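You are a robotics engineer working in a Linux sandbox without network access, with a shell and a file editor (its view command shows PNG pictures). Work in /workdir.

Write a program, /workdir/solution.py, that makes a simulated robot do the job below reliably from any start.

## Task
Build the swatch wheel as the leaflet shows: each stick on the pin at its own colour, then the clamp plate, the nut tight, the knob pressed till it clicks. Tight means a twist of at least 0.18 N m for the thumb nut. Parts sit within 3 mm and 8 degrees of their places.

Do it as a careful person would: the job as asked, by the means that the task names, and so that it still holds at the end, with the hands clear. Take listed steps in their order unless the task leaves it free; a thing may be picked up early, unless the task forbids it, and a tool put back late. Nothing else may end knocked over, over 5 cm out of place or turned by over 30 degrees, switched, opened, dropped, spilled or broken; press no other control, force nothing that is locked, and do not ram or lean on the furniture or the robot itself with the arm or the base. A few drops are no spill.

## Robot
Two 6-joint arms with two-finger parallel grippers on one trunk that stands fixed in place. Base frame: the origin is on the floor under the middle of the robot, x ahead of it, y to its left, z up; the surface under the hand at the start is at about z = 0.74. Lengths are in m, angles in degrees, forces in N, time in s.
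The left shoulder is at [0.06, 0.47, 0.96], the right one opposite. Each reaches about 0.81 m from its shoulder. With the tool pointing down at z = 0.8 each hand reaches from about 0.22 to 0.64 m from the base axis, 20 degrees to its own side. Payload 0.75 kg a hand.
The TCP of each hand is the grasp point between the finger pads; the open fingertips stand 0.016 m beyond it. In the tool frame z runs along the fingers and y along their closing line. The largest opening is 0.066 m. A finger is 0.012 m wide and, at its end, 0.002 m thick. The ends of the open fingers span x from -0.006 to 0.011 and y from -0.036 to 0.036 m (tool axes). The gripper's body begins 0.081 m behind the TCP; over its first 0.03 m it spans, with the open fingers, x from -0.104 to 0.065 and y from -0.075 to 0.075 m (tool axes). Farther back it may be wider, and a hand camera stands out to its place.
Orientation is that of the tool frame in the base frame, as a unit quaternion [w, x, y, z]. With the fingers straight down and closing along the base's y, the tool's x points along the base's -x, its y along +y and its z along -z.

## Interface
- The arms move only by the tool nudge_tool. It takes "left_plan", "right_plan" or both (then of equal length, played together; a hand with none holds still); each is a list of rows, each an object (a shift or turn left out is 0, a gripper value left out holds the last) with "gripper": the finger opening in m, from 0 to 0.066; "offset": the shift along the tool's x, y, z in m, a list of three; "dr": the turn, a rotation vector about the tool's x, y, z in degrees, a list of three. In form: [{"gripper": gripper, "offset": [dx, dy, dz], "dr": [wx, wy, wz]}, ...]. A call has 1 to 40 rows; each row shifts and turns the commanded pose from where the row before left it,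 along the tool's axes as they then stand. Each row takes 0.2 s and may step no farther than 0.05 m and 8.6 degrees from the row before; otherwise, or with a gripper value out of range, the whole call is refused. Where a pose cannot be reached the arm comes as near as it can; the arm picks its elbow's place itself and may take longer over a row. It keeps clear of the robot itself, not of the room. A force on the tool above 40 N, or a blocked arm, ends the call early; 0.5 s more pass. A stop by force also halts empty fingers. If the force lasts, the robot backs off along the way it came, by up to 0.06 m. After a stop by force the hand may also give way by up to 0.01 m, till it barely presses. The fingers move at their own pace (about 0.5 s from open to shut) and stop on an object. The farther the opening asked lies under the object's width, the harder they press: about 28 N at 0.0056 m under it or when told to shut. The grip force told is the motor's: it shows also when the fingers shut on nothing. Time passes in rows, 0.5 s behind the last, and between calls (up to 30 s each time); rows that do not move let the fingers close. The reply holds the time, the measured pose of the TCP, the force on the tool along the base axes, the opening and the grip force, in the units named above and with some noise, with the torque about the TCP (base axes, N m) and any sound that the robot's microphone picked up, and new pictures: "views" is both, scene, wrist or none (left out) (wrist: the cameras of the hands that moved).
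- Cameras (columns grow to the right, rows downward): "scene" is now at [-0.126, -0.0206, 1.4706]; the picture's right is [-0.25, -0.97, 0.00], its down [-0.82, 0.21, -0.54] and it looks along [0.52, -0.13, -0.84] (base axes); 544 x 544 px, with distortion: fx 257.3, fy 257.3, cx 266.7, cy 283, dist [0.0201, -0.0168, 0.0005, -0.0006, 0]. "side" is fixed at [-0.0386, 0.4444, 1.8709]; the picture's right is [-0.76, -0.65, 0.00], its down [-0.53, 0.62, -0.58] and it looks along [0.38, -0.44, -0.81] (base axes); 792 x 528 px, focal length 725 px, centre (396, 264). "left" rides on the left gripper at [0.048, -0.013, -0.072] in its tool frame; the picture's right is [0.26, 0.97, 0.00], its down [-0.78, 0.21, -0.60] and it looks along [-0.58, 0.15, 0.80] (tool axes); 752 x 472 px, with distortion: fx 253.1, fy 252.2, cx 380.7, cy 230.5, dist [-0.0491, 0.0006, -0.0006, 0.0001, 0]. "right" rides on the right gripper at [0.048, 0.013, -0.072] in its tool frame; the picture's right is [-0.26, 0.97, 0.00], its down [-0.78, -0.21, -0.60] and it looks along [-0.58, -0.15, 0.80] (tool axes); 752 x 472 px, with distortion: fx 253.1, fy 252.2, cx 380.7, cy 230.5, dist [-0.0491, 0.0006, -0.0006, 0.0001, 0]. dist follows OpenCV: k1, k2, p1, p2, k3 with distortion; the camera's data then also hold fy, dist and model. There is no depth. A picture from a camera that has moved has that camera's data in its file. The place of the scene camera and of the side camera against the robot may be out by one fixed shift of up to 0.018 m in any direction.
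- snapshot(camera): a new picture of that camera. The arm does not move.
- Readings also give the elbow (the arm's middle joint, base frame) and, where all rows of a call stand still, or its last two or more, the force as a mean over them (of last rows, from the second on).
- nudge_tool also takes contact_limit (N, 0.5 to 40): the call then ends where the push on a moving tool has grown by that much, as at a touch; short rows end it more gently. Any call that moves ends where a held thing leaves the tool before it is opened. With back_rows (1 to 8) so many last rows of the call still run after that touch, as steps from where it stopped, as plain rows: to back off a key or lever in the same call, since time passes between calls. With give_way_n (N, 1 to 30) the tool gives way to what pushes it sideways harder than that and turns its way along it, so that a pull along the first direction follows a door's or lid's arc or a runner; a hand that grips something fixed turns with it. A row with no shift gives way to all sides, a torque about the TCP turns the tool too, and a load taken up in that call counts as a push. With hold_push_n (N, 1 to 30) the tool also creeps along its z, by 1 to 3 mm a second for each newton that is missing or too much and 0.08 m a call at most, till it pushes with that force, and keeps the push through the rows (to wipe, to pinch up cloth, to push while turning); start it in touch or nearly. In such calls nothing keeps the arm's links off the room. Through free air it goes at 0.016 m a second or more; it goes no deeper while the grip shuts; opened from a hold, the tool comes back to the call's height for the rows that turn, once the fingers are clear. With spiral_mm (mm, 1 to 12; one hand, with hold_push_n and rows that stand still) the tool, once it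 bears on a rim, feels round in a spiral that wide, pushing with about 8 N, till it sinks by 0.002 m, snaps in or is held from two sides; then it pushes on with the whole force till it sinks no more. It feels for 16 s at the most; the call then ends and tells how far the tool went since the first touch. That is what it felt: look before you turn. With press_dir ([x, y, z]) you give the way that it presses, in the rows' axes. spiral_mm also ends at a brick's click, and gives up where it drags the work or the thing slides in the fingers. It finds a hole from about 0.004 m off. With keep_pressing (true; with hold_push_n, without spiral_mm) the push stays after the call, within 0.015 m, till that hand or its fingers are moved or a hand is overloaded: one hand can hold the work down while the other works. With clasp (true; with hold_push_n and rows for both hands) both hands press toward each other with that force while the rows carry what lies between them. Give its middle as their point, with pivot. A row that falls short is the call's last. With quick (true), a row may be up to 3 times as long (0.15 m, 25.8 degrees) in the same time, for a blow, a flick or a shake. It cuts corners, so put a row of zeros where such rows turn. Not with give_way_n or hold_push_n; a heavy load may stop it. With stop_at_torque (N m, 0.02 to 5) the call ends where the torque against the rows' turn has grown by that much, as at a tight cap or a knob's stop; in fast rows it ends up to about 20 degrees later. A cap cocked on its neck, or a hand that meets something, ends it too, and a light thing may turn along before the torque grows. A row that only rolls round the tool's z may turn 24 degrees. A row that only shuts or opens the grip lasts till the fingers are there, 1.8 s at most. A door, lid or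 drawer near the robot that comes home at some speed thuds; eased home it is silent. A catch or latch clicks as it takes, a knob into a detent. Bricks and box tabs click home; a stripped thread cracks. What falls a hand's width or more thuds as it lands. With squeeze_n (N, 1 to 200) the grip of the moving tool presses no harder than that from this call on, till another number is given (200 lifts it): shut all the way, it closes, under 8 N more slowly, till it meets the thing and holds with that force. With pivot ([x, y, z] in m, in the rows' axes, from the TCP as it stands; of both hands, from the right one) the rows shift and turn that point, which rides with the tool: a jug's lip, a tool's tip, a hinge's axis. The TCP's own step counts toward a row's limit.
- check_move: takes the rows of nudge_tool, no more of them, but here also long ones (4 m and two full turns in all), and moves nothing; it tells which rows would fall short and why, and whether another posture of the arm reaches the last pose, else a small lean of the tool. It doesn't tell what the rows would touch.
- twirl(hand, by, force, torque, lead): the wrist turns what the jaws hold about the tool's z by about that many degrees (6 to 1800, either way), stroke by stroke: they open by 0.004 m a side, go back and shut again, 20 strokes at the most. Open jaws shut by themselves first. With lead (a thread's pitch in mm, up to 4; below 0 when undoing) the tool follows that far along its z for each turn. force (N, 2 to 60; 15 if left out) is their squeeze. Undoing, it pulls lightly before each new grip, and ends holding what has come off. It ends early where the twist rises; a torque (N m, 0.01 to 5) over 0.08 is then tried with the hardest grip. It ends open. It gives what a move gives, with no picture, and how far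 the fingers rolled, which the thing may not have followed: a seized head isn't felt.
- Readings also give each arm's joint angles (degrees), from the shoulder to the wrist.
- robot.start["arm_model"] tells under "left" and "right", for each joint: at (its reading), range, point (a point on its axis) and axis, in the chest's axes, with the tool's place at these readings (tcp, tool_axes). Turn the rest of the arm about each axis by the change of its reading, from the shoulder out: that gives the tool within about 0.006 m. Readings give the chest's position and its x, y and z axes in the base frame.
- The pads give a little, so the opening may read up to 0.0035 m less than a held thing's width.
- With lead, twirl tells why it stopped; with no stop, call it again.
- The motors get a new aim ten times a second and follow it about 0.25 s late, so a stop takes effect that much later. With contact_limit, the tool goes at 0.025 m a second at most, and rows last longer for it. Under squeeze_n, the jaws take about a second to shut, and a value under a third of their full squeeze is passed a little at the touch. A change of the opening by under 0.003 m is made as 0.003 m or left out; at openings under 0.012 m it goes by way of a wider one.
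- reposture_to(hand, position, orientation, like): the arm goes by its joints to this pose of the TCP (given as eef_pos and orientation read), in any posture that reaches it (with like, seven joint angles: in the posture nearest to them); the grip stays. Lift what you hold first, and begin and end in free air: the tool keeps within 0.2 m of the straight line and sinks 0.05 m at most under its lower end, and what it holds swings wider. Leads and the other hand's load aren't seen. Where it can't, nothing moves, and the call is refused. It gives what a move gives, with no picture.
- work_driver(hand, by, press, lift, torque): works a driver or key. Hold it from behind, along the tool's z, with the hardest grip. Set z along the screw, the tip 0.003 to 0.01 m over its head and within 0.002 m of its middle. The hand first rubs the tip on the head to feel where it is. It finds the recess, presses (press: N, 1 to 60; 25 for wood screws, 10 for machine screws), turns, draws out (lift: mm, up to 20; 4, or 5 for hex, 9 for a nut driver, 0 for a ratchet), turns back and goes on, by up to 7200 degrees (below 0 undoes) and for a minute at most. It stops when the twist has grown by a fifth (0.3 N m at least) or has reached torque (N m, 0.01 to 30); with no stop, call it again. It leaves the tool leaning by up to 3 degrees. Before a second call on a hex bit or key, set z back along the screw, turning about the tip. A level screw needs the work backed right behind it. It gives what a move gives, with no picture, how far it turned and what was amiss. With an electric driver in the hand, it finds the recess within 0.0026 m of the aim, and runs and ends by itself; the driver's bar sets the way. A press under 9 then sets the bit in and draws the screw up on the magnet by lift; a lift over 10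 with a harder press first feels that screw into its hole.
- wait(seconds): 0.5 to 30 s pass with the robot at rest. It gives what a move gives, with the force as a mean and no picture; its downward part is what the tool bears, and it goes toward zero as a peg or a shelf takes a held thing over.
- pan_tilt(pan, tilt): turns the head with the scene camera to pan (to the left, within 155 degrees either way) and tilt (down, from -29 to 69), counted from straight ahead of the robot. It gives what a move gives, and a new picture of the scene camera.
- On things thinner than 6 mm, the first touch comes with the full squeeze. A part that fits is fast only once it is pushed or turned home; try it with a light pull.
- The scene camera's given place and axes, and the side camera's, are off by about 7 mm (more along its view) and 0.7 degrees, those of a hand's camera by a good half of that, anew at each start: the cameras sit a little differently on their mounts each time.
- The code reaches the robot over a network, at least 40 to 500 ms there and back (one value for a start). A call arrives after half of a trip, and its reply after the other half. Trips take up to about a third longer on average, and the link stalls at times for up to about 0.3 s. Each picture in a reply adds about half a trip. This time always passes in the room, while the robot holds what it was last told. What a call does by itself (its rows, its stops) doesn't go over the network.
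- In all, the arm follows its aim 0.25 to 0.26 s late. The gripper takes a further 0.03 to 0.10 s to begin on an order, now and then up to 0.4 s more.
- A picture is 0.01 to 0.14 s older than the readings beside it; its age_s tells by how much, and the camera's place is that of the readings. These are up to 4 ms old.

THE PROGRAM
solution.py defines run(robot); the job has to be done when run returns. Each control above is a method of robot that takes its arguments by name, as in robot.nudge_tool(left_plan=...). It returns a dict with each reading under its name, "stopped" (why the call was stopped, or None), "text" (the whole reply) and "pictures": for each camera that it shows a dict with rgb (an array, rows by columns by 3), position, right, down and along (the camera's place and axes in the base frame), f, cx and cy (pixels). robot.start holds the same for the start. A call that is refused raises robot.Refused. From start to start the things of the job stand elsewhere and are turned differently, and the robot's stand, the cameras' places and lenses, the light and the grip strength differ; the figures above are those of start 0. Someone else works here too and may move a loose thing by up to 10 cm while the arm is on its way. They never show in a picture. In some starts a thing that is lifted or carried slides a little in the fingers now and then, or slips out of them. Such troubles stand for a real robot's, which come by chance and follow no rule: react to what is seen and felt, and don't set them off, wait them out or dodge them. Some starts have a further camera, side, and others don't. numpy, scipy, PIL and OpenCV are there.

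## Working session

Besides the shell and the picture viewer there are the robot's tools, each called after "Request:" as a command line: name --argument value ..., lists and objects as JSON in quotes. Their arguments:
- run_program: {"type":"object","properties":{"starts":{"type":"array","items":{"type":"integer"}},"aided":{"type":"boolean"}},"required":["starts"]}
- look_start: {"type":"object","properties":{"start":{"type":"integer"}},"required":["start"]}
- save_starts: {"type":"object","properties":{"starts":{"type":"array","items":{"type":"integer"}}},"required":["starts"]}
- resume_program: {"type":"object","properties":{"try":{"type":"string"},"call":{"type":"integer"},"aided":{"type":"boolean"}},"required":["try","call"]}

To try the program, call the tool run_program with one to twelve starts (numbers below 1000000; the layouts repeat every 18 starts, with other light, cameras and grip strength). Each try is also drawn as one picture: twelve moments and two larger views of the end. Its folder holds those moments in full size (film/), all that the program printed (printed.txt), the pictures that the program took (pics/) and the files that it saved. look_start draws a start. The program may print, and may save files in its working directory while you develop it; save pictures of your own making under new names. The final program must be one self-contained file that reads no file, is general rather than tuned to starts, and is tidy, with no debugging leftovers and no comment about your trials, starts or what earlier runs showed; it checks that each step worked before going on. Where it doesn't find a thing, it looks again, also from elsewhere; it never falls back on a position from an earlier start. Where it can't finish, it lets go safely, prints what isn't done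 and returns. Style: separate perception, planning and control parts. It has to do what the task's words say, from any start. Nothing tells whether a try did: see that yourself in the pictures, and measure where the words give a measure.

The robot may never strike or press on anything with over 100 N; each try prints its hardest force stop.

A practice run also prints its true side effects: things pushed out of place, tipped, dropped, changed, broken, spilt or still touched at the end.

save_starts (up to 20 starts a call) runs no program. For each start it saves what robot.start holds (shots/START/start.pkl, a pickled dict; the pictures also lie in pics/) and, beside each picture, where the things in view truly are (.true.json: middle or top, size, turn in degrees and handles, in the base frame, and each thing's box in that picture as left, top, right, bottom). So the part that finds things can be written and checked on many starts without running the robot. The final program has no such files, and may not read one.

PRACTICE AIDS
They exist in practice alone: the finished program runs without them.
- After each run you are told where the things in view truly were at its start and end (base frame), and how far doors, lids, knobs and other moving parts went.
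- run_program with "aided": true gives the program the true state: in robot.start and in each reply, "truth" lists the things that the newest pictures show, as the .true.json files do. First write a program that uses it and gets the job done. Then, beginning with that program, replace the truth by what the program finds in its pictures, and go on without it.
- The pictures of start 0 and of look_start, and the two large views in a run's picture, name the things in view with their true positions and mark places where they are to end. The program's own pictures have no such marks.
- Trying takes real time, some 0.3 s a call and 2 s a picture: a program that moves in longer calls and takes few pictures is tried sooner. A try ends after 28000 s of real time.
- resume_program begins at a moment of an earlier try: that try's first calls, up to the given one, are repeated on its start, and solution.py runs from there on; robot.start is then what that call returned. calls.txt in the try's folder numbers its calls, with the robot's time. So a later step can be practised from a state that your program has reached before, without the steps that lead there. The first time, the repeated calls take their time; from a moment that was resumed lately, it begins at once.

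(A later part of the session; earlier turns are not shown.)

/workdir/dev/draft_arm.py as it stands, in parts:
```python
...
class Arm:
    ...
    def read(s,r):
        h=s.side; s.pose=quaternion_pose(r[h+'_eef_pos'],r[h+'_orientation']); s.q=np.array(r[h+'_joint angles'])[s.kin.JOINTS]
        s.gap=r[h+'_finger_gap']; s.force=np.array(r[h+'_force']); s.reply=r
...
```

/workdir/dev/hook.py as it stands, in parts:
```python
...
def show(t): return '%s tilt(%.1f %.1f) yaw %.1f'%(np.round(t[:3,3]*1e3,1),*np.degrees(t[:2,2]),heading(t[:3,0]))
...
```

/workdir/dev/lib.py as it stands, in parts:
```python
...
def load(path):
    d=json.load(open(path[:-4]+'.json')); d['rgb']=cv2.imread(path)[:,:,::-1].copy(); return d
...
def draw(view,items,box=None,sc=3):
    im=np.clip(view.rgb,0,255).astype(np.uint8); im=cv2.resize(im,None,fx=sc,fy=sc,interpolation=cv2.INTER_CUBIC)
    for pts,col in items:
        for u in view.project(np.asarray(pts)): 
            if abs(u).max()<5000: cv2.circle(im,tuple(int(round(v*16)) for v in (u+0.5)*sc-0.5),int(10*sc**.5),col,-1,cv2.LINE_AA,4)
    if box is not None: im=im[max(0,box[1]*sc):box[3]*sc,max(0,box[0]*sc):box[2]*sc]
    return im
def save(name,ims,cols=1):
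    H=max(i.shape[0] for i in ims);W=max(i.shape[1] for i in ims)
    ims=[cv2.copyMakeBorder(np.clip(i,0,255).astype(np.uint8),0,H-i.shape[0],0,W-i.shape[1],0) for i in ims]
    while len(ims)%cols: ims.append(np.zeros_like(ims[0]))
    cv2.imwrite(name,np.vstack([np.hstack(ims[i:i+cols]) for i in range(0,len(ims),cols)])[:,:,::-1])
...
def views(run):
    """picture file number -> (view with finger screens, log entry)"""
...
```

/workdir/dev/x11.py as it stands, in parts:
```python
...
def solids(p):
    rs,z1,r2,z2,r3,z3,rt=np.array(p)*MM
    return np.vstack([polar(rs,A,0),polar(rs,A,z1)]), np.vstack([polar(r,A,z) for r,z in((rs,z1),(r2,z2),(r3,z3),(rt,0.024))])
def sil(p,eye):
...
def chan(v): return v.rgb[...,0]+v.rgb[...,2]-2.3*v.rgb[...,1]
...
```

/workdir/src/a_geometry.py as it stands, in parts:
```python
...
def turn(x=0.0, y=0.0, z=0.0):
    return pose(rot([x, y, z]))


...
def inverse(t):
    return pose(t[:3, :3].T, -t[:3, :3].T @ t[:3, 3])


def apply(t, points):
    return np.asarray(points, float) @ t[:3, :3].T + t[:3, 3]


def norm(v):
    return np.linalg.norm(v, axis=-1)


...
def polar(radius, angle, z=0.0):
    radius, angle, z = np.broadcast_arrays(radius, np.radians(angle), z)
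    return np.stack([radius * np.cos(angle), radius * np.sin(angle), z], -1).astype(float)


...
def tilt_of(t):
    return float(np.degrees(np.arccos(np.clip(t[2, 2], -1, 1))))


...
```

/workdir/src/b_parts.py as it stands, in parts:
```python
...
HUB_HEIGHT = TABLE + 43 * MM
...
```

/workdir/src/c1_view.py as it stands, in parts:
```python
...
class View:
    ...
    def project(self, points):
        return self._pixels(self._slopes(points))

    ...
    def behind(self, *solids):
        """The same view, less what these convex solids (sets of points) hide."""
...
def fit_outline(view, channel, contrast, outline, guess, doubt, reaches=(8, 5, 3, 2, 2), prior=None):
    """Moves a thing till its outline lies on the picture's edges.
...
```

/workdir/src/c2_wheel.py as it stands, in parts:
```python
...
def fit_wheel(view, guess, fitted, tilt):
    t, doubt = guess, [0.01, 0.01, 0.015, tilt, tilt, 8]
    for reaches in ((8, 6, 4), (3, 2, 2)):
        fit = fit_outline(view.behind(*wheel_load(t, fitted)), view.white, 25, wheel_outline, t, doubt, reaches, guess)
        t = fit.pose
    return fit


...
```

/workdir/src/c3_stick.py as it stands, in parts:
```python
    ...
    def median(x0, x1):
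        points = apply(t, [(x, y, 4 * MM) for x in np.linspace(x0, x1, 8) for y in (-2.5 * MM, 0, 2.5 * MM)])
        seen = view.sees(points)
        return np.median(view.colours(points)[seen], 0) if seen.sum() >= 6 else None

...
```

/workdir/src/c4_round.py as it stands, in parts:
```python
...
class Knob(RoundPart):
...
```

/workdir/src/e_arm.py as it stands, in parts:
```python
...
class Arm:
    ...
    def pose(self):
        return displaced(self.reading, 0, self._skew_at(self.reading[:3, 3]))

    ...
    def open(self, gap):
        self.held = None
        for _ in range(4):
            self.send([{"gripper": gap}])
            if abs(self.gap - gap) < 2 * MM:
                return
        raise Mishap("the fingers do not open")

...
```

```bash
cd /workdir && cat dev/x11.py && cat dev/hook.py && cat dev/mk.sh dev/rs.sh dev/e9.py dev/lib.py dev/ll.sh dev/lg.sh && ls runs | tail -12 && ls dev
```

```text
exec(open('/workdir/dev/lib.py').read())
from scipy.optimize import least_squares
A=np.arange(0,360,45)
def solids(p):
    rs,z1,r2,z2,r3,z3,rt=np.array(p)*MM
    return np.vstack([polar(rs,A,0),polar(rs,A,z1)]), np.vstack([polar(r,A,z) for r,z in((rs,z1),(r2,z2),(r3,z3),(rt,0.024))])
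def sil(p,eye):
    f=unit(np.array([0,0,0.012])-eye); u=unit(np.cross(f,[0.3,0.9,0.1])); B=np.array([u,np.cross(f,u)])
    fl=lambda P:((P-eye)@B.T/((P-eye)@f)[:,None]).astype(np.float32)
    S=solids(p); H=[cv2.convexHull(fl(s),returnPoints=False)[:,0] for s in S]; out=[]
    for i in(0,1):
        s=S[i]; c=s.mean(0); other=fl(S[1-i])[H[1-i]]*1000
        for a,b in zip(H[i],np.roll(H[i],-1)):
            n=unit(np.cross(s[b]-s[a],s[a]-eye)); n*=np.sign(n@(c-s[a])); L=norm(fl(s[[a]])-fl(s[[b]]))[0]*norm(eye); k=int(L/0.002)
            if k<1: continue
            e=straight_edge(s[a],s[b],n,k+2)[:,1:-1]
            keep=[cv2.pointPolygonTest(other,tuple(map(float,q*1000)),True)<-0.4/norm(eye) for q in fl(e[0])]
            out.append(e[:,keep])
    return joined(out)
def chan(v): return v.rgb[...,0]+v.rgb[...,2]-2.3*v.rgb[...,1]
if __name__=='__main__':
    D=[]; p=[7.5,8,11.3,12,12,16,6]
    for a in '2:532 2:539 2:542 2:554 5:620 5:623 5:694 6:578 6:584 6:587 8:619 8:625 8:628 8:640 8:652 2:600 6:646 6:626 6:630'.split():
        run,n=a.split(':'); V=views('runs/020_start'+run); L=pickle.load(open('runs/020_start%s/log.pkl'%run,'rb'))
        k=[k for k,(f,e) in V.src.items() if e['n']==int(n)][0]; v=V[k]; e=v.e; T=[t for t in e['r']['truth'] if 'knob' in t['name']][0]
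        # centroid of colour
        px=v.project(np.array(T['centre'])); m=(chan(v)>45).astype(np.uint8); m=cv2.morphologyEx(m,cv2.MORPH_OPEN,np.ones((5,5))); N,lab,st,cen=cv2.connectedComponentsWithStats(m)
        i=1+np.argmin([norm(c-px)+(1e3 if s[4]<200 else 0) for c,s in zip(cen[1:],st[1:])]); d=(np.array(T['centre'])-v.eye)@v.place[:3,2]
        c=np.array(T['centre'])
        for _ in range(3): c=c+v.place[:3,:2]@((cen[i]-v.project(c))/v.focal*d)
        if T['tilt']<30: Rs=[rot([0,0,y]) for y in range(0,45,9)]; dt=3
        else: Rs=[rot([0,0,h])@rot([0,tl,0])@rot([0,0,y]) for h in range(0,360,15) for tl in(T['tilt'],) for y in(0,22.5)]; dt=8
        best=max((fit_outline(v,chan(v),20,lambda eye:sil(p,eye),pose(R,c)@shift(z=-0.013),[.004,.004,.004,dt,dt,10],(6,4,3,2)) for R in Rs),key=lambda f:f.count)
        D.append([a,v,best.pose,T]); print(a,T['tilt'],'%.1f'%tilt_of(best.pose),'%.2f'%best.support,best.count)
    pickle.dump([(a,v.rgb.astype(np.float16),) for a,v,t,T in D[:0]],open('/tmp/x','wb'))
    def polydist(v,t,p,px):
        ds=[]
        for s in solids(p):
            q=v.project(apply(t,s)); h=q[cv2.convexHull(q.astype(np.float32),returnPoints=False)[:,0]]; n=unit(np.roll(h,-1,0)-h)@[[0,-1],[1,0]]
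            ds.append((px@n.T-(n*h).sum(1)).max(1))
        return np.minimum(*ds)
    for it in range(4):
        PX=[]
        for a,v,t,T in D:
            o=sil(p,apply(inverse(t),v.eye)); o=o[:,v.sees(apply(t,o[0]),3)]
            px,ac,f=v.find_edges(chan(v),(apply(t,o[0]),o[1]@t[:3,:3].T,o[2]@t[:3,:3].T),2.5,20); PX.append(px[f])
        def unpack(x): return [x[0],x[1],x[2],x[3],12,x[4],x[5]],[d[2]@pose(rot(y[3:]),y[:3]*MM) for d,y in zip(D,x[6:].reshape(-1,6))]
        def res(x):
            pp,ts=unpack(x); return np.concatenate([polydist(d[1],t,pp,px) for d,t,px in zip(D,ts,PX)]+[[(tilt_of(t)-d[3]['tilt'])*0.15 for d,t in zip(D,ts)],x[6:]*0.02])
        r=least_squares(res,np.r_[p[:4],p[5:],np.zeros(6*len(D))],loss='soft_l1',f_scale=0.4,max_nfev=8,diff_step=None,x_scale=1.0)
        p,ts=unpack(r.x); print(np.round(p,2),np.median(abs(r.fun)))
        for d,t in zip(D,ts): d[2]=t
    ims=[]
    for a,v,t,T in D:
        o=sil(p,apply(inverse(t),v.eye)); c=v.project(apply(t,(0,0,.012))).astype(int); ims.append(draw(v,[(apply(t,o[0]),(0,255,0))],(max(c[0]-45,0),max(c[1]-45,0),c[0]+45,c[1]+45),3))
        print(a,T['tilt'],'%.1f'%tilt_of(t),show(inverse(v.e['pose'])@t) if v.e['held'] else np.round((apply(t,(0,0,.012))-T['centre'])*1e3,1))
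    save('v/a.png',ims,5)


# ---- development hooks
import pickle,time
np.set_printoptions(precision=4, suppress=True, linewidth=200)
FIRST=globals().get('FIRST',0); START={}
LOG=[]; TRUTH={}; JOB=[]; DEPTH=[0]
_call=Arm.call
def _logged(self,name,**kw):
    r=_call(self,name,**kw)
    keep={k:v for k,v in r.items() if k!='pictures'}
    for t in r.get('truth',[]): TRUTH[t['name']]=t
    j=JOB[0] if JOB else None
    LOG.append(dict(n=FIRST+len(LOG)+1,S=None if LOG else START,name=name,side=self.side,kw=kw,r=keep,pose=self.pose,reading=self.reading,mount=self.mount,gain=self.gain,gap=self.gap,skew=self.skew.copy(),q=self.q,hold=self.hold,held=self.held and self.held.name,
        wheel=j and j.wheel,fitted=j and list(j.fitted),state=j and pickle.dumps(_state(j))))
    if name!='snapshot':
        qa=self.kin.solve(self.aim,self.q); h=self.side
        extra=[l for l in r['text'].split('\n') if not l.startswith(('clock','left_','right_','chest','head pan','left joints','right joints','truth'))]
        print('  [%d %.0f] %s %s'%(FIRST+len(LOG),r['clock'],h[0],name[:6] if name!='nudge_tool' else len(kw.get(h+'_plan',[]))),np.round(self.pose[:3,3]*1e3,1),'e',None if qa is None or name=='reposture_to' else np.round(qa-self.q,1),'q',np.round(self.q).astype(int),'F',r[h+'_force'],'g %.1f %.0f tw %.2f'%(self.gap*1e3,self.squeeze,self.twist),*extra)
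    else: print('  [%d] picture'%(FIRST+len(LOG)))
    return r
Arm.call=_logged
def _state(j):
    return dict(arms=[{k:(v.name if k=='held' and v else v) for k,v in vars(a).items() if k not in('robot','kin')} for a in j.arms],working=j.working and j.working.side,seen=j.wheel_known,
        wheel=j.wheel,fitted=j.fitted,lying={p.name:t for p,t in j.lying.items()},hints={p.name:t for p,t in j.hints.items()})
def restore(j,blob):
    s=pickle.loads(blob); P={p.name:p for p in PARTS}; A={a.side:a for a in j.arms}
    for a,d in zip(j.arms,s['arms']): vars(a).update(d); a.held=P.get(a.held)
    j.working=A.get(s['working']); j.wheel_known=s['seen']; j.wheel=s['wheel']; j.fitted=s['fitted']; j.lying={P[n]:t for n,t in s['lying'].items()}; j.hints={P[n]:t for n,t in s['hints'].items()}
def resumed(robot):
    import base64,zlib
    blob,S=pickle.loads(zlib.decompress(base64.b64decode(BLOB))); START.update(S)
    j=Job.__new__(Job); j.robot=robot; j.arms=[Arm.__new__(Arm) for _ in range(2)]
    for a,s in zip(j.arms,('left','right')): a.robot=robot; a.side=s; a.kin=Kinematics(S,s)
    j.tight=j.clicked=False
    for a in j.arms: a.heard_click=False
    restore(j,blob); JOB[:]=[j]; return j
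def truth(arm,*names):
    r=arm.call('snapshot',camera=arm.side)
    for t in r.get('truth',[]):
        if any(n in t['name'] for n in names): print('      TRUE',t['name'],t['centre'],'yaw',t['yaw'],'tilt',t['tilt'],t.get('foot_top_z'))
def show(t): return '%s tilt(%.1f %.1f) yaw %.1f'%(np.round(t[:3,3]*1e3,1),*np.degrees(t[:2,2]),heading(t[:3,0]))
def showfit(f): return None if f is None else '%s s%.2f n%d'%(show(f.pose),f.support,f.count)
def _fmt(x):
    if isinstance(x,Fit): return showfit(x)
    if isinstance(x,np.ndarray): return show(x) if x.shape==(4,4) else str(np.round(x*1e3,1))
    return getattr(x,'name',getattr(x,'side',None)) or (str(x) if isinstance(x,(bool,np.bool_,str,float,type(None))) else '')
def _trace(owner,name,entry=False):
    f=owner[name] if isinstance(owner,dict) else getattr(owner,name,None)
    if f is None: return
    def g(*a,**k):
        tag=' '.join(filter(None,[name]+[_fmt(x) for x in a if not isinstance(x,(float,)) and not(isinstance(x,np.ndarray) and x.ndim==2)]))
        if entry: print('#',tag)
        r=f(*a,**k)
        if not entry and (r is not None or name!='find'): print('   ',tag,'->',_fmt(r))
        return r
    if isinstance(owner,dict): owner[name]=g
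    else: setattr(owner,name,g)
for n in('find_wheel','held_pose','stick_is_seated'): _trace(globals(),n)
for c in(Stick,RoundPart): _trace(c,'find')
for n in('offset',): _trace(Job,n)
_trace(globals(),'height_on_post')
for n in('fit_stick','move_wheel','locate_wheel','take','thread_pin','thread_post','press_with_fingertips','inspect_sticks','recover','set_down','put_on_post','tighten_nut','fit_knob','press_knob','reach_for_nut','run_nut_down','draw_nut_tight','start_knob'): _trace(Job,n,True)
_init=Job.__init__
def _jinit(self,robot): _init(self,robot); JOB[:]=[self]; START.update({k:robot.start[k] for k in('arm_model','chest axes','chest position')})
Job.__init__=_jinit
_run=run
def run(robot):
    try: _run(robot)
    finally:
        pickle.dump(LOG,open('log.pkl','wb')); print('cpu %.0f'%time.process_time()); print(' \n'*700)
#!/bin/bash
# mk.sh [experiment]: development build with hooks
cd /workdir; cat src/[a-e]*.py $(ls src/[f-z]*.py 2>/dev/null) $1 dev/hook.py > solution.py; python3 -c "import ast;ast.parse(open('solution.py').read())"
#!/bin/bash
# rs.sh RUN n exp.py : development build that resumes with the state logged at call n
cd /workdir; python3 - $1 $2 > /tmp/blob.py <<'P'
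import pickle,sys,base64,re,zlib
run,n=sys.argv[1],int(sys.argv[2])
L=pickle.load(open(f'runs/{run}/log.pkl','rb')); e=[e for e in L if e['n']==n][0]
S=pickle.load(open('shots/0/start.pkl','rb')); S={k:S[k] for k in('arm_model','chest axes','chest position')}
S=[e for e in L if e.get('S')][0]['S'] if any(e.get('S') for e in L) else {k:v for k,v in pickle.load(open('shots/%d/start.pkl'%(int(re.search(r'start(\d+)',run)[1])%18),'rb')).items() if k in S}
print('\nBLOB=%r\nFIRST=%d\n'%(base64.b64encode(zlib.compress(pickle.dumps((e['state'],S)))),n))
P
cat src/*.py /tmp/blob.py $3 dev/hook.py > solution.py; python3 -c "import ast;ast.parse(open('solution.py').read())"


def run(robot):
    job = resumed(robot)
    arm = job.arms[1]
    tip = inverse(job.wheel) @ threading_pose(arm, job.wheel, KNOB, arm.hold) @ arm.hold
    offset, count = job.offset, [0]
    def counted(*a):
        r = offset(*a)
        for t in LOG[-1]['r']['truth']:
            if 'knob' in t['name']: print("      TRUE", t['centre'], t['tilt'])
        count[0] += 1
        if count[0] > 7: raise Mishap("enough")
        return r
    job.offset = counted
    try:
        job.start_knob(arm, tip)
    except Mishap as m:
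        print("FAILED", m)
        return
    job.offset = offset
    print("STARTED", FIRST + len(LOG))
    hole = arm.hold[:3, 3]
    for k in range(9):
        r = arm.nudge(-UP * 3 * MM)
        print("   push %.1f" % arm.push, arm.miss(job.over(arm, tip, 0), hole) * 1e3, [k for k in r if not k.startswith(("left", "right", "chest"))])
        if "click" in r["text"] or arm.push > 33: break
    job.offset(arm, tip)
    arm.relax()
    job.let_go(arm)
    print(job.inspect_post(KNOB, 0.035, 0.04))
    truth(arm, "knob", "nut", "wheel")
import glob,json,pickle,time,sys,os
for _f in sorted(glob.glob('/workdir/src/[a-d]*.py')): exec(compile(open(_f).read(),_f,'exec'))
np.set_printoptions(precision=4, suppress=True, linewidth=170)
def load(path):
    d=json.load(open(path[:-4]+'.json')); d['rgb']=cv2.imread(path)[:,:,::-1].copy(); return d
def shot(i): return pickle.load(open(f'/workdir/shots/{i}/start.pkl','rb'))
def tool_of(r,h): return quaternion_pose(r[h+'_eef_pos'],r[h+'_orientation'])
def draw(view,items,box=None,sc=3):
    im=np.clip(view.rgb,0,255).astype(np.uint8); im=cv2.resize(im,None,fx=sc,fy=sc,interpolation=cv2.INTER_CUBIC)
    for pts,col in items:
        for u in view.project(np.asarray(pts)): 
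            if abs(u).max()<5000: cv2.circle(im,tuple(int(round(v*16)) for v in (u+0.5)*sc-0.5),int(10*sc**.5),col,-1,cv2.LINE_AA,4)
    if box is not None: im=im[max(0,box[1]*sc):box[3]*sc,max(0,box[0]*sc):box[2]*sc]
    return im
def save(name,ims,cols=1):
    H=max(i.shape[0] for i in ims);W=max(i.shape[1] for i in ims)
    ims=[cv2.copyMakeBorder(np.clip(i,0,255).astype(np.uint8),0,H-i.shape[0],0,W-i.shape[1],0) for i in ims]
    while len(ims)%cols: ims.append(np.zeros_like(ims[0]))
    cv2.imwrite(name,np.vstack([np.hstack(ims[i:i+cols]) for i in range(0,len(ims),cols)])[:,:,::-1])
def show(t): return '%s tilt(%.1f %.1f) yaw %.1f'%(np.round(t[:3,3]*1e3,1),*np.degrees(t[:2,2]),heading(t[:3,0]))
def views(run):
    """picture file number -> (view with finger screens, log entry)"""
    L=[e for e in pickle.load(open(run+'/log.pkl','rb')) if e['name']=='snapshot']
    F=[f for f in sorted(glob.glob(run+'/pics/*.png'),key=lambda f:int(os.path.basename(f).split('_')[0])) if not os.path.basename(f).startswith('000')]
    class D(dict):
        def __missing__(s,k):
            f,e=s.src[k]; v=View(load(f),e['pose']@e['mount'],e['gain']).behind(*(apply(e['pose'],x) for x in finger_solids(e['gap']))); v.e=e; s[k]=v; return v
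    F=F[-len(L):]
    d=D(); d.src={int(os.path.basename(f).split('_')[0]):(f,e) for f,e in zip(F,L)}; return d
#!/bin/bash
# ll.sh RUN a b [width]: compact lines a..b of printed.txt
sed -n $2,$3p /workdir/runs/$1/printed.txt | sed 's/ e \[[^]]*\]//; s/ e None//; s/  */ /g; s/\[ /[/g; s/stops so far: [0-9]*, the hardest at [0-9]* N//' | grep -v '\] picture' | cut -c1-${4:-130}
#!/bin/bash
# lg.sh RUN from to : compact log lines between call numbers
awk -v a=$2 -v b=$3 '{ if (match($0,/^  \[[0-9]+/)) n=substr($0,4,RLENGTH-3)+0; if (n>=a && n<=b) print }' /workdir/runs/$1/printed.txt | sed 's/ e \[[^]]*\]//; s/ e None//; s/  */ /g; s/\[ /[/g' | cut -c1-${4:-170}
014_start7
015_start7
016_start7
017_start7
018_start7
019_start7
020_start1
020_start2
020_start3
020_start5
020_start6
020_start8
base.py
draft_arm.py
e1.py
e2.py
e3.py
e4.py
e5.py
e6.py
e7.py
e8.py
e9.py
ed.py
hook.py
kin.py
lg.sh
lib.py
ll.sh
mk.sh
mont.py
rs.sh
sk_020_start2.pkl
sk_020_start5.pkl
sk_020_start6.pkl
sk_020_start8.pkl
t1.py
t2.py
t3.py
t4.py
t5.py
t6.py
u1.py
u2.py
u3.py
u4.py
u5.py
u6.py
v1.py
v2.py
v3.py
v4.py
v5.py
v6.py
v7.py
v8.py
v9.py
vis.py
w1.py
w10.py
w11.py
w2.py
w3.py
w4.py
w5.py
w6.py
w7.py
w8.py
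w9.py
x1.py
x10.py
x11.py
x2.py
x3.py
x4.py
x5.py
x6.py
x7.py
x8.py
x9.py
```

View /workdir/v/a.png

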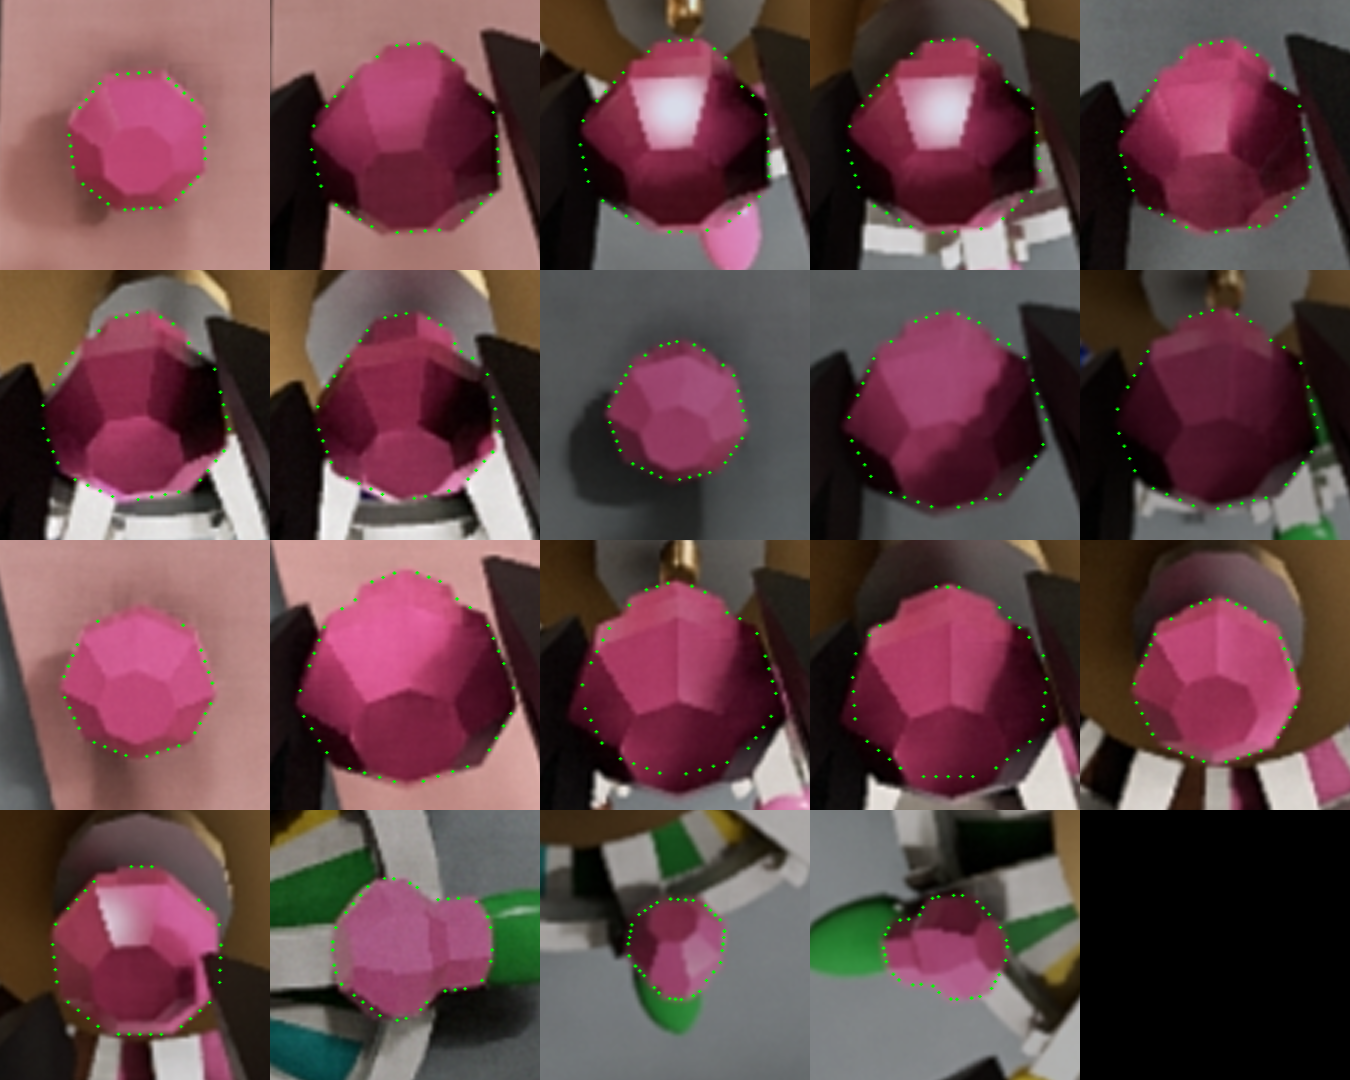

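```bash
cd /workdir && cat > dev/x12.py <<'E'
exec(open('/workdir/dev/x11.py').read().split("if __name__")[0])
P=[7.76,9.65,11.53,11.88,12,16.9,5.5]
def chan2(v): return (v.rgb[...,0]+v.rgb[...,2]-2.3*v.rgb[...,1])/(v.rgb.sum(2)+float(sys.argv[1]))
ims=[]
for run in '2 5 6 8'.split():
    V=views('runs/020_start'+run); L=pickle.load(open('runs/020_start%s/log.pkl'%run,'rb')); anchor=None; last=-99
    for k,(f,e) in V.src.items():
        if e['held']!='gem knob': anchor=None; continue
        if anchor is None: anchor=e['hold']; print('pick',run,show(anchor))
        v=V[k]; raw=copy.copy(v); raw.screens=[]
        T=[t for t in e['r']['truth'] if 'knob' in t['name']][0]; W=[t for t in e['r']['truth'] if 'wheel' in t['name']]
        out=[]
        for vv in(raw,):
            c=chan2(vv)
            fs=[fit_outline(vv,c,float(sys.argv[2]),lambda eye:sil(P,eye),e['pose']@anchor@turn(z=y),[.004,.004,.004,4,4,10],(6,4,3,2,2)) for y in(0,15,30)]
            f=max(fs,key=lambda f:f.count); h=inverse(e['pose'])@f.pose
            out.append('%s (%.1f %.1f) s%.2f n%d d%s'%(np.round(h[:3,3]*1e3,1),*np.degrees(h[:2,2]),f.support,f.count,np.round(f.doubt*[1e3,1e3,1e3,1,1,1],1)[[0,2,3]]))
        rel=''
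        if W and norm((e['pose']-e['wheel'])[:2,3])<0.04:
            w=fit_wheel(v.behind(*Knob.solids(f.pose)),e['wheel'],e['fitted'],0.3)
            d=apply(f.pose,(0,0,.012))-w.pose[:3,3]; dt=np.array(T['centre'])-np.r_[W[0]['centre'][:2],HUB_HEIGHT]
            rel='s%.2f rel %s err %s'%(w.support,np.round(dt*1e3),np.round((d-dt)*1e3,1))
        print(' ',e['n'],'tilt %.0f/%.1f'%(T['tilt'],tilt_of(f.pose)),*out,rel)
        if len(ims)<60 and e['n']-last>8:
            last=e['n']; o=sil(P,apply(inverse(f.pose),v.eye)); c=v.project(apply(f.pose,(0,0,.012))).astype(int); ims.append(draw(v,[(apply(f.pose,o[0]),(0,255,0))],(max(c[0]-45,0),max(c[1]-45,0),c[0]+45,c[1]+45),3))
save('v/a.png',ims[:20],5)
E
python3 dev/x12.py 40 0.08
```

```text
pick 2 [-1.   0.  24.2] tilt(0.3 0.6) yaw -160.8
  539 tilt 1/1.9 [ 0.5 -0.  21. ] (-0.9 -1.0) s0.74 n25 d[0.3 0.5 1.1] 
  542 tilt 7/5.5 [ 1.   0.3 20.5] (-1.8 -1.7) s0.64 n21 d[0.3 0.6 1. ] s0.88 rel [-3. -6. 84.] err [-1.   0.2  0.8]
  544 tilt 7/7.0 [ 0.7  0.1 20.7] (-0.5 -1.3) s0.76 n26 d[0.3 0.5 1.2] s0.85 rel [-3. -3. 70.] err [-0.1 -0.1  0.6]
  554 tilt 7/6.8 [ 1.4  0.1 20. ] (-0.9 -1.2) s0.71 n24 d[0.3 0.5 1.1] s0.83 rel [-3. -4. 58.] err [-1.2 -1.   1.1]
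pick 5 [ 0.1  0.  24.7] tilt(0.5 -0.2) yaw -172.4
  620 tilt 0/3.0 [-0.4  0.4 25. ] (-2.1 -2.2) s0.76 n26 d[0.2 0.5 0.8] 
  623 tilt 1/4.1 [ 0.   0.4 27.3] (-0.0 -2.3) s0.71 n24 d[0.3 0.5 1.2] s0.93 rel [ -7. -12.  78.] err [ 1.1 -1.9  1.8]
  625 tilt 5/6.5 [-0.2  0.3 27.5] (-0.3 -2.0) s0.71 n24 d[0.3 0.5 1.1] s0.85 rel [ 2.  2. 60.] err [-0.5 -0.6  1.4]
  632 tilt 4/6.9 [ 0.3  0.4 26.8] (0.5 -2.6) s0.74 n25 d[0.3 0.5 1.1] s0.87 rel [ 2.  3. 58.] err [-1.1 -1.9  2.5]
  638 tilt 4/4.7 [-0.3  0.3 28. ] (-2.0 -0.8) s0.71 n24 d[0.3 0.6 1.2] s0.89 rel [ 1.  2. 58.] err [ 0.1 -0.6  1.3]
  647 tilt 3/6.1 [ 0.4  0.4 27. ] (-0.6 -2.3) s0.71 n24 d[0.3 0.5 1.1] s0.87 rel [ 0.  0. 58.] err [-0.6 -1.1  1.8]
  654 tilt 3/4.6 [ 0.9  0.6 26.5] (-1.4 -1.1) s0.63 n22 d[0.4 0.6 1.2] s0.86 rel [ 1.  2. 58.] err [-0.8 -1.7  2.7]
  662 tilt 3/3.2 [ 0.1  0.2 28. ] (-2.8 0.1) s0.74 n25 d[0.4 0.6 1.7] s0.90 rel [-1.  0. 58.] err [-0.4 -0.4  1. ]
  674 tilt 2/4.9 [-0.4 -0.1 29.3] (1.0 -0.0) s0.48 n16 d[0.8 0.8 3.3] s0.87 rel [ 0.  0. 51.] err [ 0.  -0.5  3.2]
  682 tilt 3/7.3 [ 0.2  0.9 28.4] (0.2 -2.8) s0.39 n13 d[1.  0.8 1.7] s0.87 rel [ 3.  3. 58.] err [-0.8 -0.5  3.7]
  694 tilt 3/4.7 [-0.3 -0.3 29.3] (-0.1 0.2) s0.44 n15 d[0.8 0.9 3.2] s0.87 rel [ 0.  1. 51.] err [ 0.5 -1.2  3. ]
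pick 6 [ 0.3  0.  24.1] tilt(-0.4 -0.3) yaw -177.5
  584 tilt 0/2.5 [ 1.6 -0.  21. ] (-2.1 -1.7) s0.76 n25 d[0.3 0.5 1. ] 
  587 tilt 1/1.5 [ 1.1 -0.1 21.9] (-1.0 -1.4) s0.73 n24 d[0.3 0.5 1.1] s0.81 rel [ 0. -1. 82.] err [ 1.5  0.6 -1.2]
  589 tilt 8/4.1 [ 2.1 -0.4 20.7] (-4.0 -0.5) s0.82 n28 d[0.3 0.4 1. ] s0.80 rel [-5. -5. 71.] err [ 0.4  0.8 -0.3]
  596 tilt 7/4.0 [ 1.8 -0.5 21.2] (-3.6 0.2) s0.67 n22 d[0.4 0.5 1.1] s0.77 rel [-4. -7. 59.] err [ 0.8  0.8 -1.3]
  605 tilt 9/7.1 [ 2.  -0.6 20.5] (-2.3 0.1) s0.66 n23 d[0.3 0.5 1.1] s0.78 rel [-4. -4. 58.] err [ 0.4 -0.4 -0.9]
pick 8 [-0.7  0.  23.3] tilt(0.2 0.4) yaw -165.2
  625 tilt 2/2.9 [ 1.7 -0.5 18.4] (-1.4 2.2) s0.71 n25 d[0.3 0.4 0.9] 
  628 tilt 2/1.1 [ 2.6 -0.2 17.4] (-0.3 1.1) s0.86 n31 d[0.3 0.4 1. ] s0.87 rel [-3. -1. 82.] err [-0.1 -1.5  1.4]
  630 tilt 3/2.7 [ 2.6 -0.8 17.4] (-0.4 2.9) s0.68 n23 d[0.3 0.4 1.4] s0.85 rel [-2. -2. 69.] err [-0.6 -1.5  1.1]
  640 tilt 3/1.6 [ 3.  -0.4 16.9] (-1.1 1.6) s0.83 n29 d[0.3 0.4 0.9] s0.84 rel [-2. -2. 58.] err [-0.7 -1.6  1.5]
```

View /workdir/v/a.png

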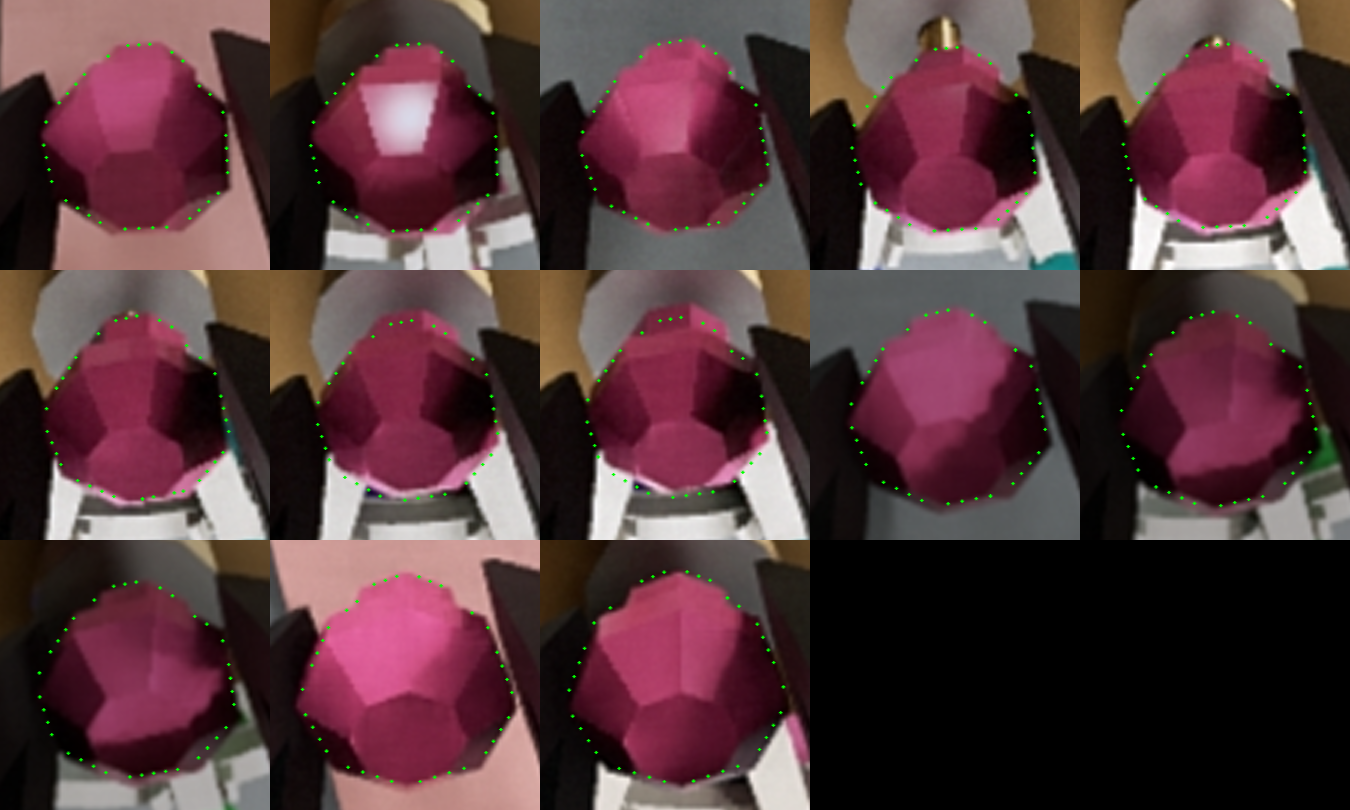

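```bash
cd /workdir && python3 - <<'E'
s=open('dev/x11.py').read()
s=s.replace("def chan(v): return v.rgb[...,0]+v.rgb[...,2]-2.3*v.rgb[...,1]","def chan0(v): return v.rgb[...,0]+v.rgb[...,2]-2.3*v.rgb[...,1]\ndef chan(v): return 250*(v.rgb[...,0]+v.rgb[...,2]-2*v.rgb[...,1])/(v.rgb.sum(2)+40)")
s=s.replace("m=(chan(v)>45)","m=(chan0(v)>45)").replace("v=V[k]; e=v.e;","v=V[k]; e=v.e; v.screens=[];")
s=s.replace("np.vstack([polar(rs,A,0),polar(rs,A,z1)])","np.vstack([polar(rs,AS,0),polar(rs,AS,z1)])").replace("A=np.arange(0,360,45)","A=np.arange(0,360,45); AS=np.arange(0,360,float(sys.argv[1]))+float(sys.argv[2])")
s=s.replace("k=int(L/0.002)","k=int(L/0.0014)").replace("p=[7.5,8,11.3,12,12,16,6]","p=[7.76,9.65,11.53,11.88,12,16.9,5.5]").replace("print(a,T['tilt'],'%.1f'%tilt_of(best.pose),'%.2f'%best.support,best.count)","")
s=s.replace("print(np.round(p,2),np.median(abs(r.fun)))","print(np.round(p,2),np.median(abs(r.fun)),r.cost)").replace("        print(a,T['tilt'],'%.1f'%tilt_of(t),show","        0 and print(a,T['tilt'],'%.1f'%tilt_of(t),show").replace("v/a.png'","v/a%s_%s.png'%(sys.argv[1],sys.argv[2])")
open('dev/x13.py','w').write(s)
E
(python3 dev/x13.py 45 0 > /tmp/a1 &  python3 dev/x13.py 22.5 0 > /tmp/a2; wait; python3 dev/x13.py 30 0 > /tmp/a3 &  python3 dev/x13.py 45 22.5 > /tmp/a4; wait); tail -n2 /tmp/a[1-4]
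```

```text
==> /tmp/a1 <==
[ 7.61  9.71 11.46 12.08 12.   16.82  4.99] 0.20275343998861217 77.0348385399477
[ 7.6   9.6  11.44 12.21 12.   16.87  5.1 ] 0.21595673629835233 80.65345128210765

==> /tmp/a2 <==
[ 7.42  9.8  11.34 11.34 12.   16.41  4.94] 0.22468141793325458 87.04375885267751
[ 7.38 13.56 11.39 11.42 12.   16.41  4.89] 0.22496193096702655 87.92723157928891

==> /tmp/a3 <==
[ 7.41 12.16 11.42 11.59 12.   16.49  4.88] 0.24228148372510816 82.19651765212247
[ 7.42 12.12 11.4  11.47 12.   16.41  4.77] 0.23743699532498397 81.9407678962546

==> /tmp/a4 <==
[ 7.54  9.19 11.39 11.53 12.   16.66  4.9 ] 0.26603120501471267 92.05171265469914
[ 7.55  9.23 11.41 11.58 12.   16.7   4.98] 0.2592342336741922 93.13086929506224
```

```bash
cd /workdir && cat dev/x3.py dev/x4.py dev/x5.py; cat dev/ed.py
```

```text
exec(open('/workdir/dev/lib.py').read())
P={p.name:p for p in [Stick(c) for c in COLOURS]+[Plate(),Nut(),Knob()]}
out={}
for run in sys.argv[1:]:
    V=views('runs/'+run); L=pickle.load(open('runs/'+run+'/log.pkl','rb')); K={s:Kinematics(L[0]['S'],s) for s in('left','right')}; rows=[]
    for k,(f,e) in V.src.items():
        nxt=L[min(e['n']-L[0]['n']+1,len(L)-1)]; w=nxt['wheel']
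        if norm((e['pose']-w)[:2,3])>0.12 or not any('wheel base' in t['name'] for t in e['r']['truth']): continue
        v=V[k]
        if e['held']: v=v.behind(*P[e['held']].solids(e['pose']@e['hold']))
        fit=fit_wheel(v,w,e['fitted'],3); del V[k]
        if fit.support<0.6 or fit.count<40: continue
        b=K[e['side']].bearing(e['reading'][:3,3]); sk=e['skew']+rot([0,0,-b])@rotvec(righting(fit.pose[:3,2]))
        T=[t for t in e['r']['truth'] if 'wheel base' in t['name']][0]
        lev=displaced(e['reading'],0,rot([0,0,b])@sk)@inverse(e['pose'])@fit.pose
        rows.append(dict(n=e['n'],side=e['side'],q=e['q'],skew=sk,used=e['skew'],doubt=fit.doubt,count=fit.count,support=fit.support,err=lev[:3,3]-np.r_[T['centre'][:2],HUB_HEIGHT],yaw=wrap(heading(lev[:3,0])-T['yaw']-90),reading=e['reading'],b=b,nf=len(e['fitted']),F=e['r'].get(e['side']+'_force')))
    pickle.dump(rows,open('dev/sk_%s.pkl'%run,'wb'))
import pickle,sys,numpy as np
R=pickle.load(open('/workdir/dev/sk_%s.pkl'%sys.argv[1],'rb'))
for r in R:
    if r['side']==sys.argv[2]: print(r['n'],np.round(r['q']).astype(int),'skew %.1f %.1f'%tuple(r['skew'][:2]),'used %.1f %.1f'%tuple(r['used'][:2]),'sd %.2f %.2f'%tuple(r['doubt'][3:5]),r['count'],'%.2f'%r['support'],np.round(r['err']*1e3,1),'%.1f'%r['yaw'])
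exec(open('/workdir/dev/lib.py').read())
class A:
    def __init__(s,S,side): s.kin=Kinematics(S,side); s.sign=1 if side=='left' else -1
    def room(s,t): return s.kin.room(t)
S=shot(5); print(S['arm_model']['right']['range'])
a=A(S,'right')
for lean in (0,6,12,18):
    hold=inverse(stick_grip(np.eye(4),lean))
    for x,y in ((.31,0),(.31,.012),(.31,.025),(.31,.04),(.295,0),(.295,.025),(.28,0),(.28,0.025)):
        r=[];
        for yaw in range(0,360,10):
            t=flat([x,y,HUB_HEIGHT],yaw)@seat('red')@shift(z=PIN_HEIGHT)@inverse(hold); r.append((headroom(a,t),a.room(t),yaw,a.kin.posture(raised(t,HOVER))))
        m=min(r,key=lambda v:v[0]); print(lean,x,y,'%.1f %.1f'%m[:2],m[2],None if m[3] is None else np.round(m[3]))
def sub(p,old,new):
    p='/workdir/'+p; s=open(p).read(); assert old in s,(p,old[:50]); open(p,'w').write(s.replace(old,new))
def cut(p,a,b,new):
    p='/workdir/'+p; s=open(p).read(); i=s.index(a); j=s.index(b,i) if b else len(s); open(p,'w').write(s[:i]+new+s[j:])
```

```bash
cd /workdir && cat > dev/x14.py <<'E'
import pickle,numpy as np,glob
rows=[]
for f in glob.glob('/workdir/dev/sk_*.pkl'):
    R=[r for r in pickle.load(open(f,'rb')) if r['support']>0.72 and r['count']>=120 and abs(r['err'][2])<0.012]
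    for i,a in enumerate(R):
        for b in R[i+1:]:
            if a['side']==b['side']:
                dq=np.abs(a['q']-b['q']); rows.append((dq[1:5].max(),np.linalg.norm((a['skew']-b['skew'])[:2]),dq[3],dq[5],np.linalg.norm((a['reading']-b['reading'])[:3,3]),dq[1],dq[2],dq[4]))
rows=np.array(rows)
for c,name,bins in((0,'dq',[0,5,10,15,20,25,30,40,50,70,200]),(2,'roll4',[0,2,5,10,15,25,40,200]),(4,'dist',[0,.02,.05,.08,.12,.16,.2,1]),(3,'wrist',[0,10,40,90,180,400])):
    print(name)
    for lo,hi in zip(bins,bins[1:]):
        s=rows[(rows[:,c]>=lo)&(rows[:,c]<hi),1]
        if len(s): print('  ',lo,hi,len(s),np.round(np.percentile(s,[50,90,99]),2))
E
python3 dev/x14.py
```

```text
dq
   0 5 473 [0.36 0.82 2.33]
   5 10 803 [0.56 1.21 2.31]
   10 15 791 [0.6  1.22 2.07]
   15 20 568 [0.61 1.27 3.29]
   20 25 356 [0.62 1.46 3.19]
   25 30 317 [0.76 1.75 6.09]
   30 40 345 [1.11 2.63 5.85]
   40 50 77 [1.3  2.46 6.03]
   50 70 110 [1.55 3.14 3.62]
roll4
   0 2 2633 [0.55 1.2  2.24]
   2 5 719 [0.62 1.53 6.16]
   5 10 151 [0.82 1.99 6.09]
   10 15 17 [0.77 0.93 0.98]
   15 25 85 [1.62 2.25 2.48]
   25 40 213 [1.53 3.17 3.46]
   40 200 22 [3.09 3.6  3.62]
dist
   0 0.02 405 [0.31 0.84 2.34]
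   0.02 0.05 1033 [0.47 0.97 2.3 ]
   0.05 0.08 1140 [0.63 1.28 5.77]
   0.08 0.12 922 [0.84 1.8  6.  ]
   0.12 0.16 141 [0.9  1.86 4.9 ]
   0.16 0.2 11 [1.16 1.68 1.69]
   0.2 1 188 [1.52 3.2  3.47]
wrist
   0 10 866 [0.29 0.67 1.76]
   10 40 427 [0.57 1.54 3.58]
   40 90 1328 [0.66 1.51 3.16]
   90 180 983 [0.88 1.78 6.07]
   180 400 236 [0.72 2.33 6.09]
```

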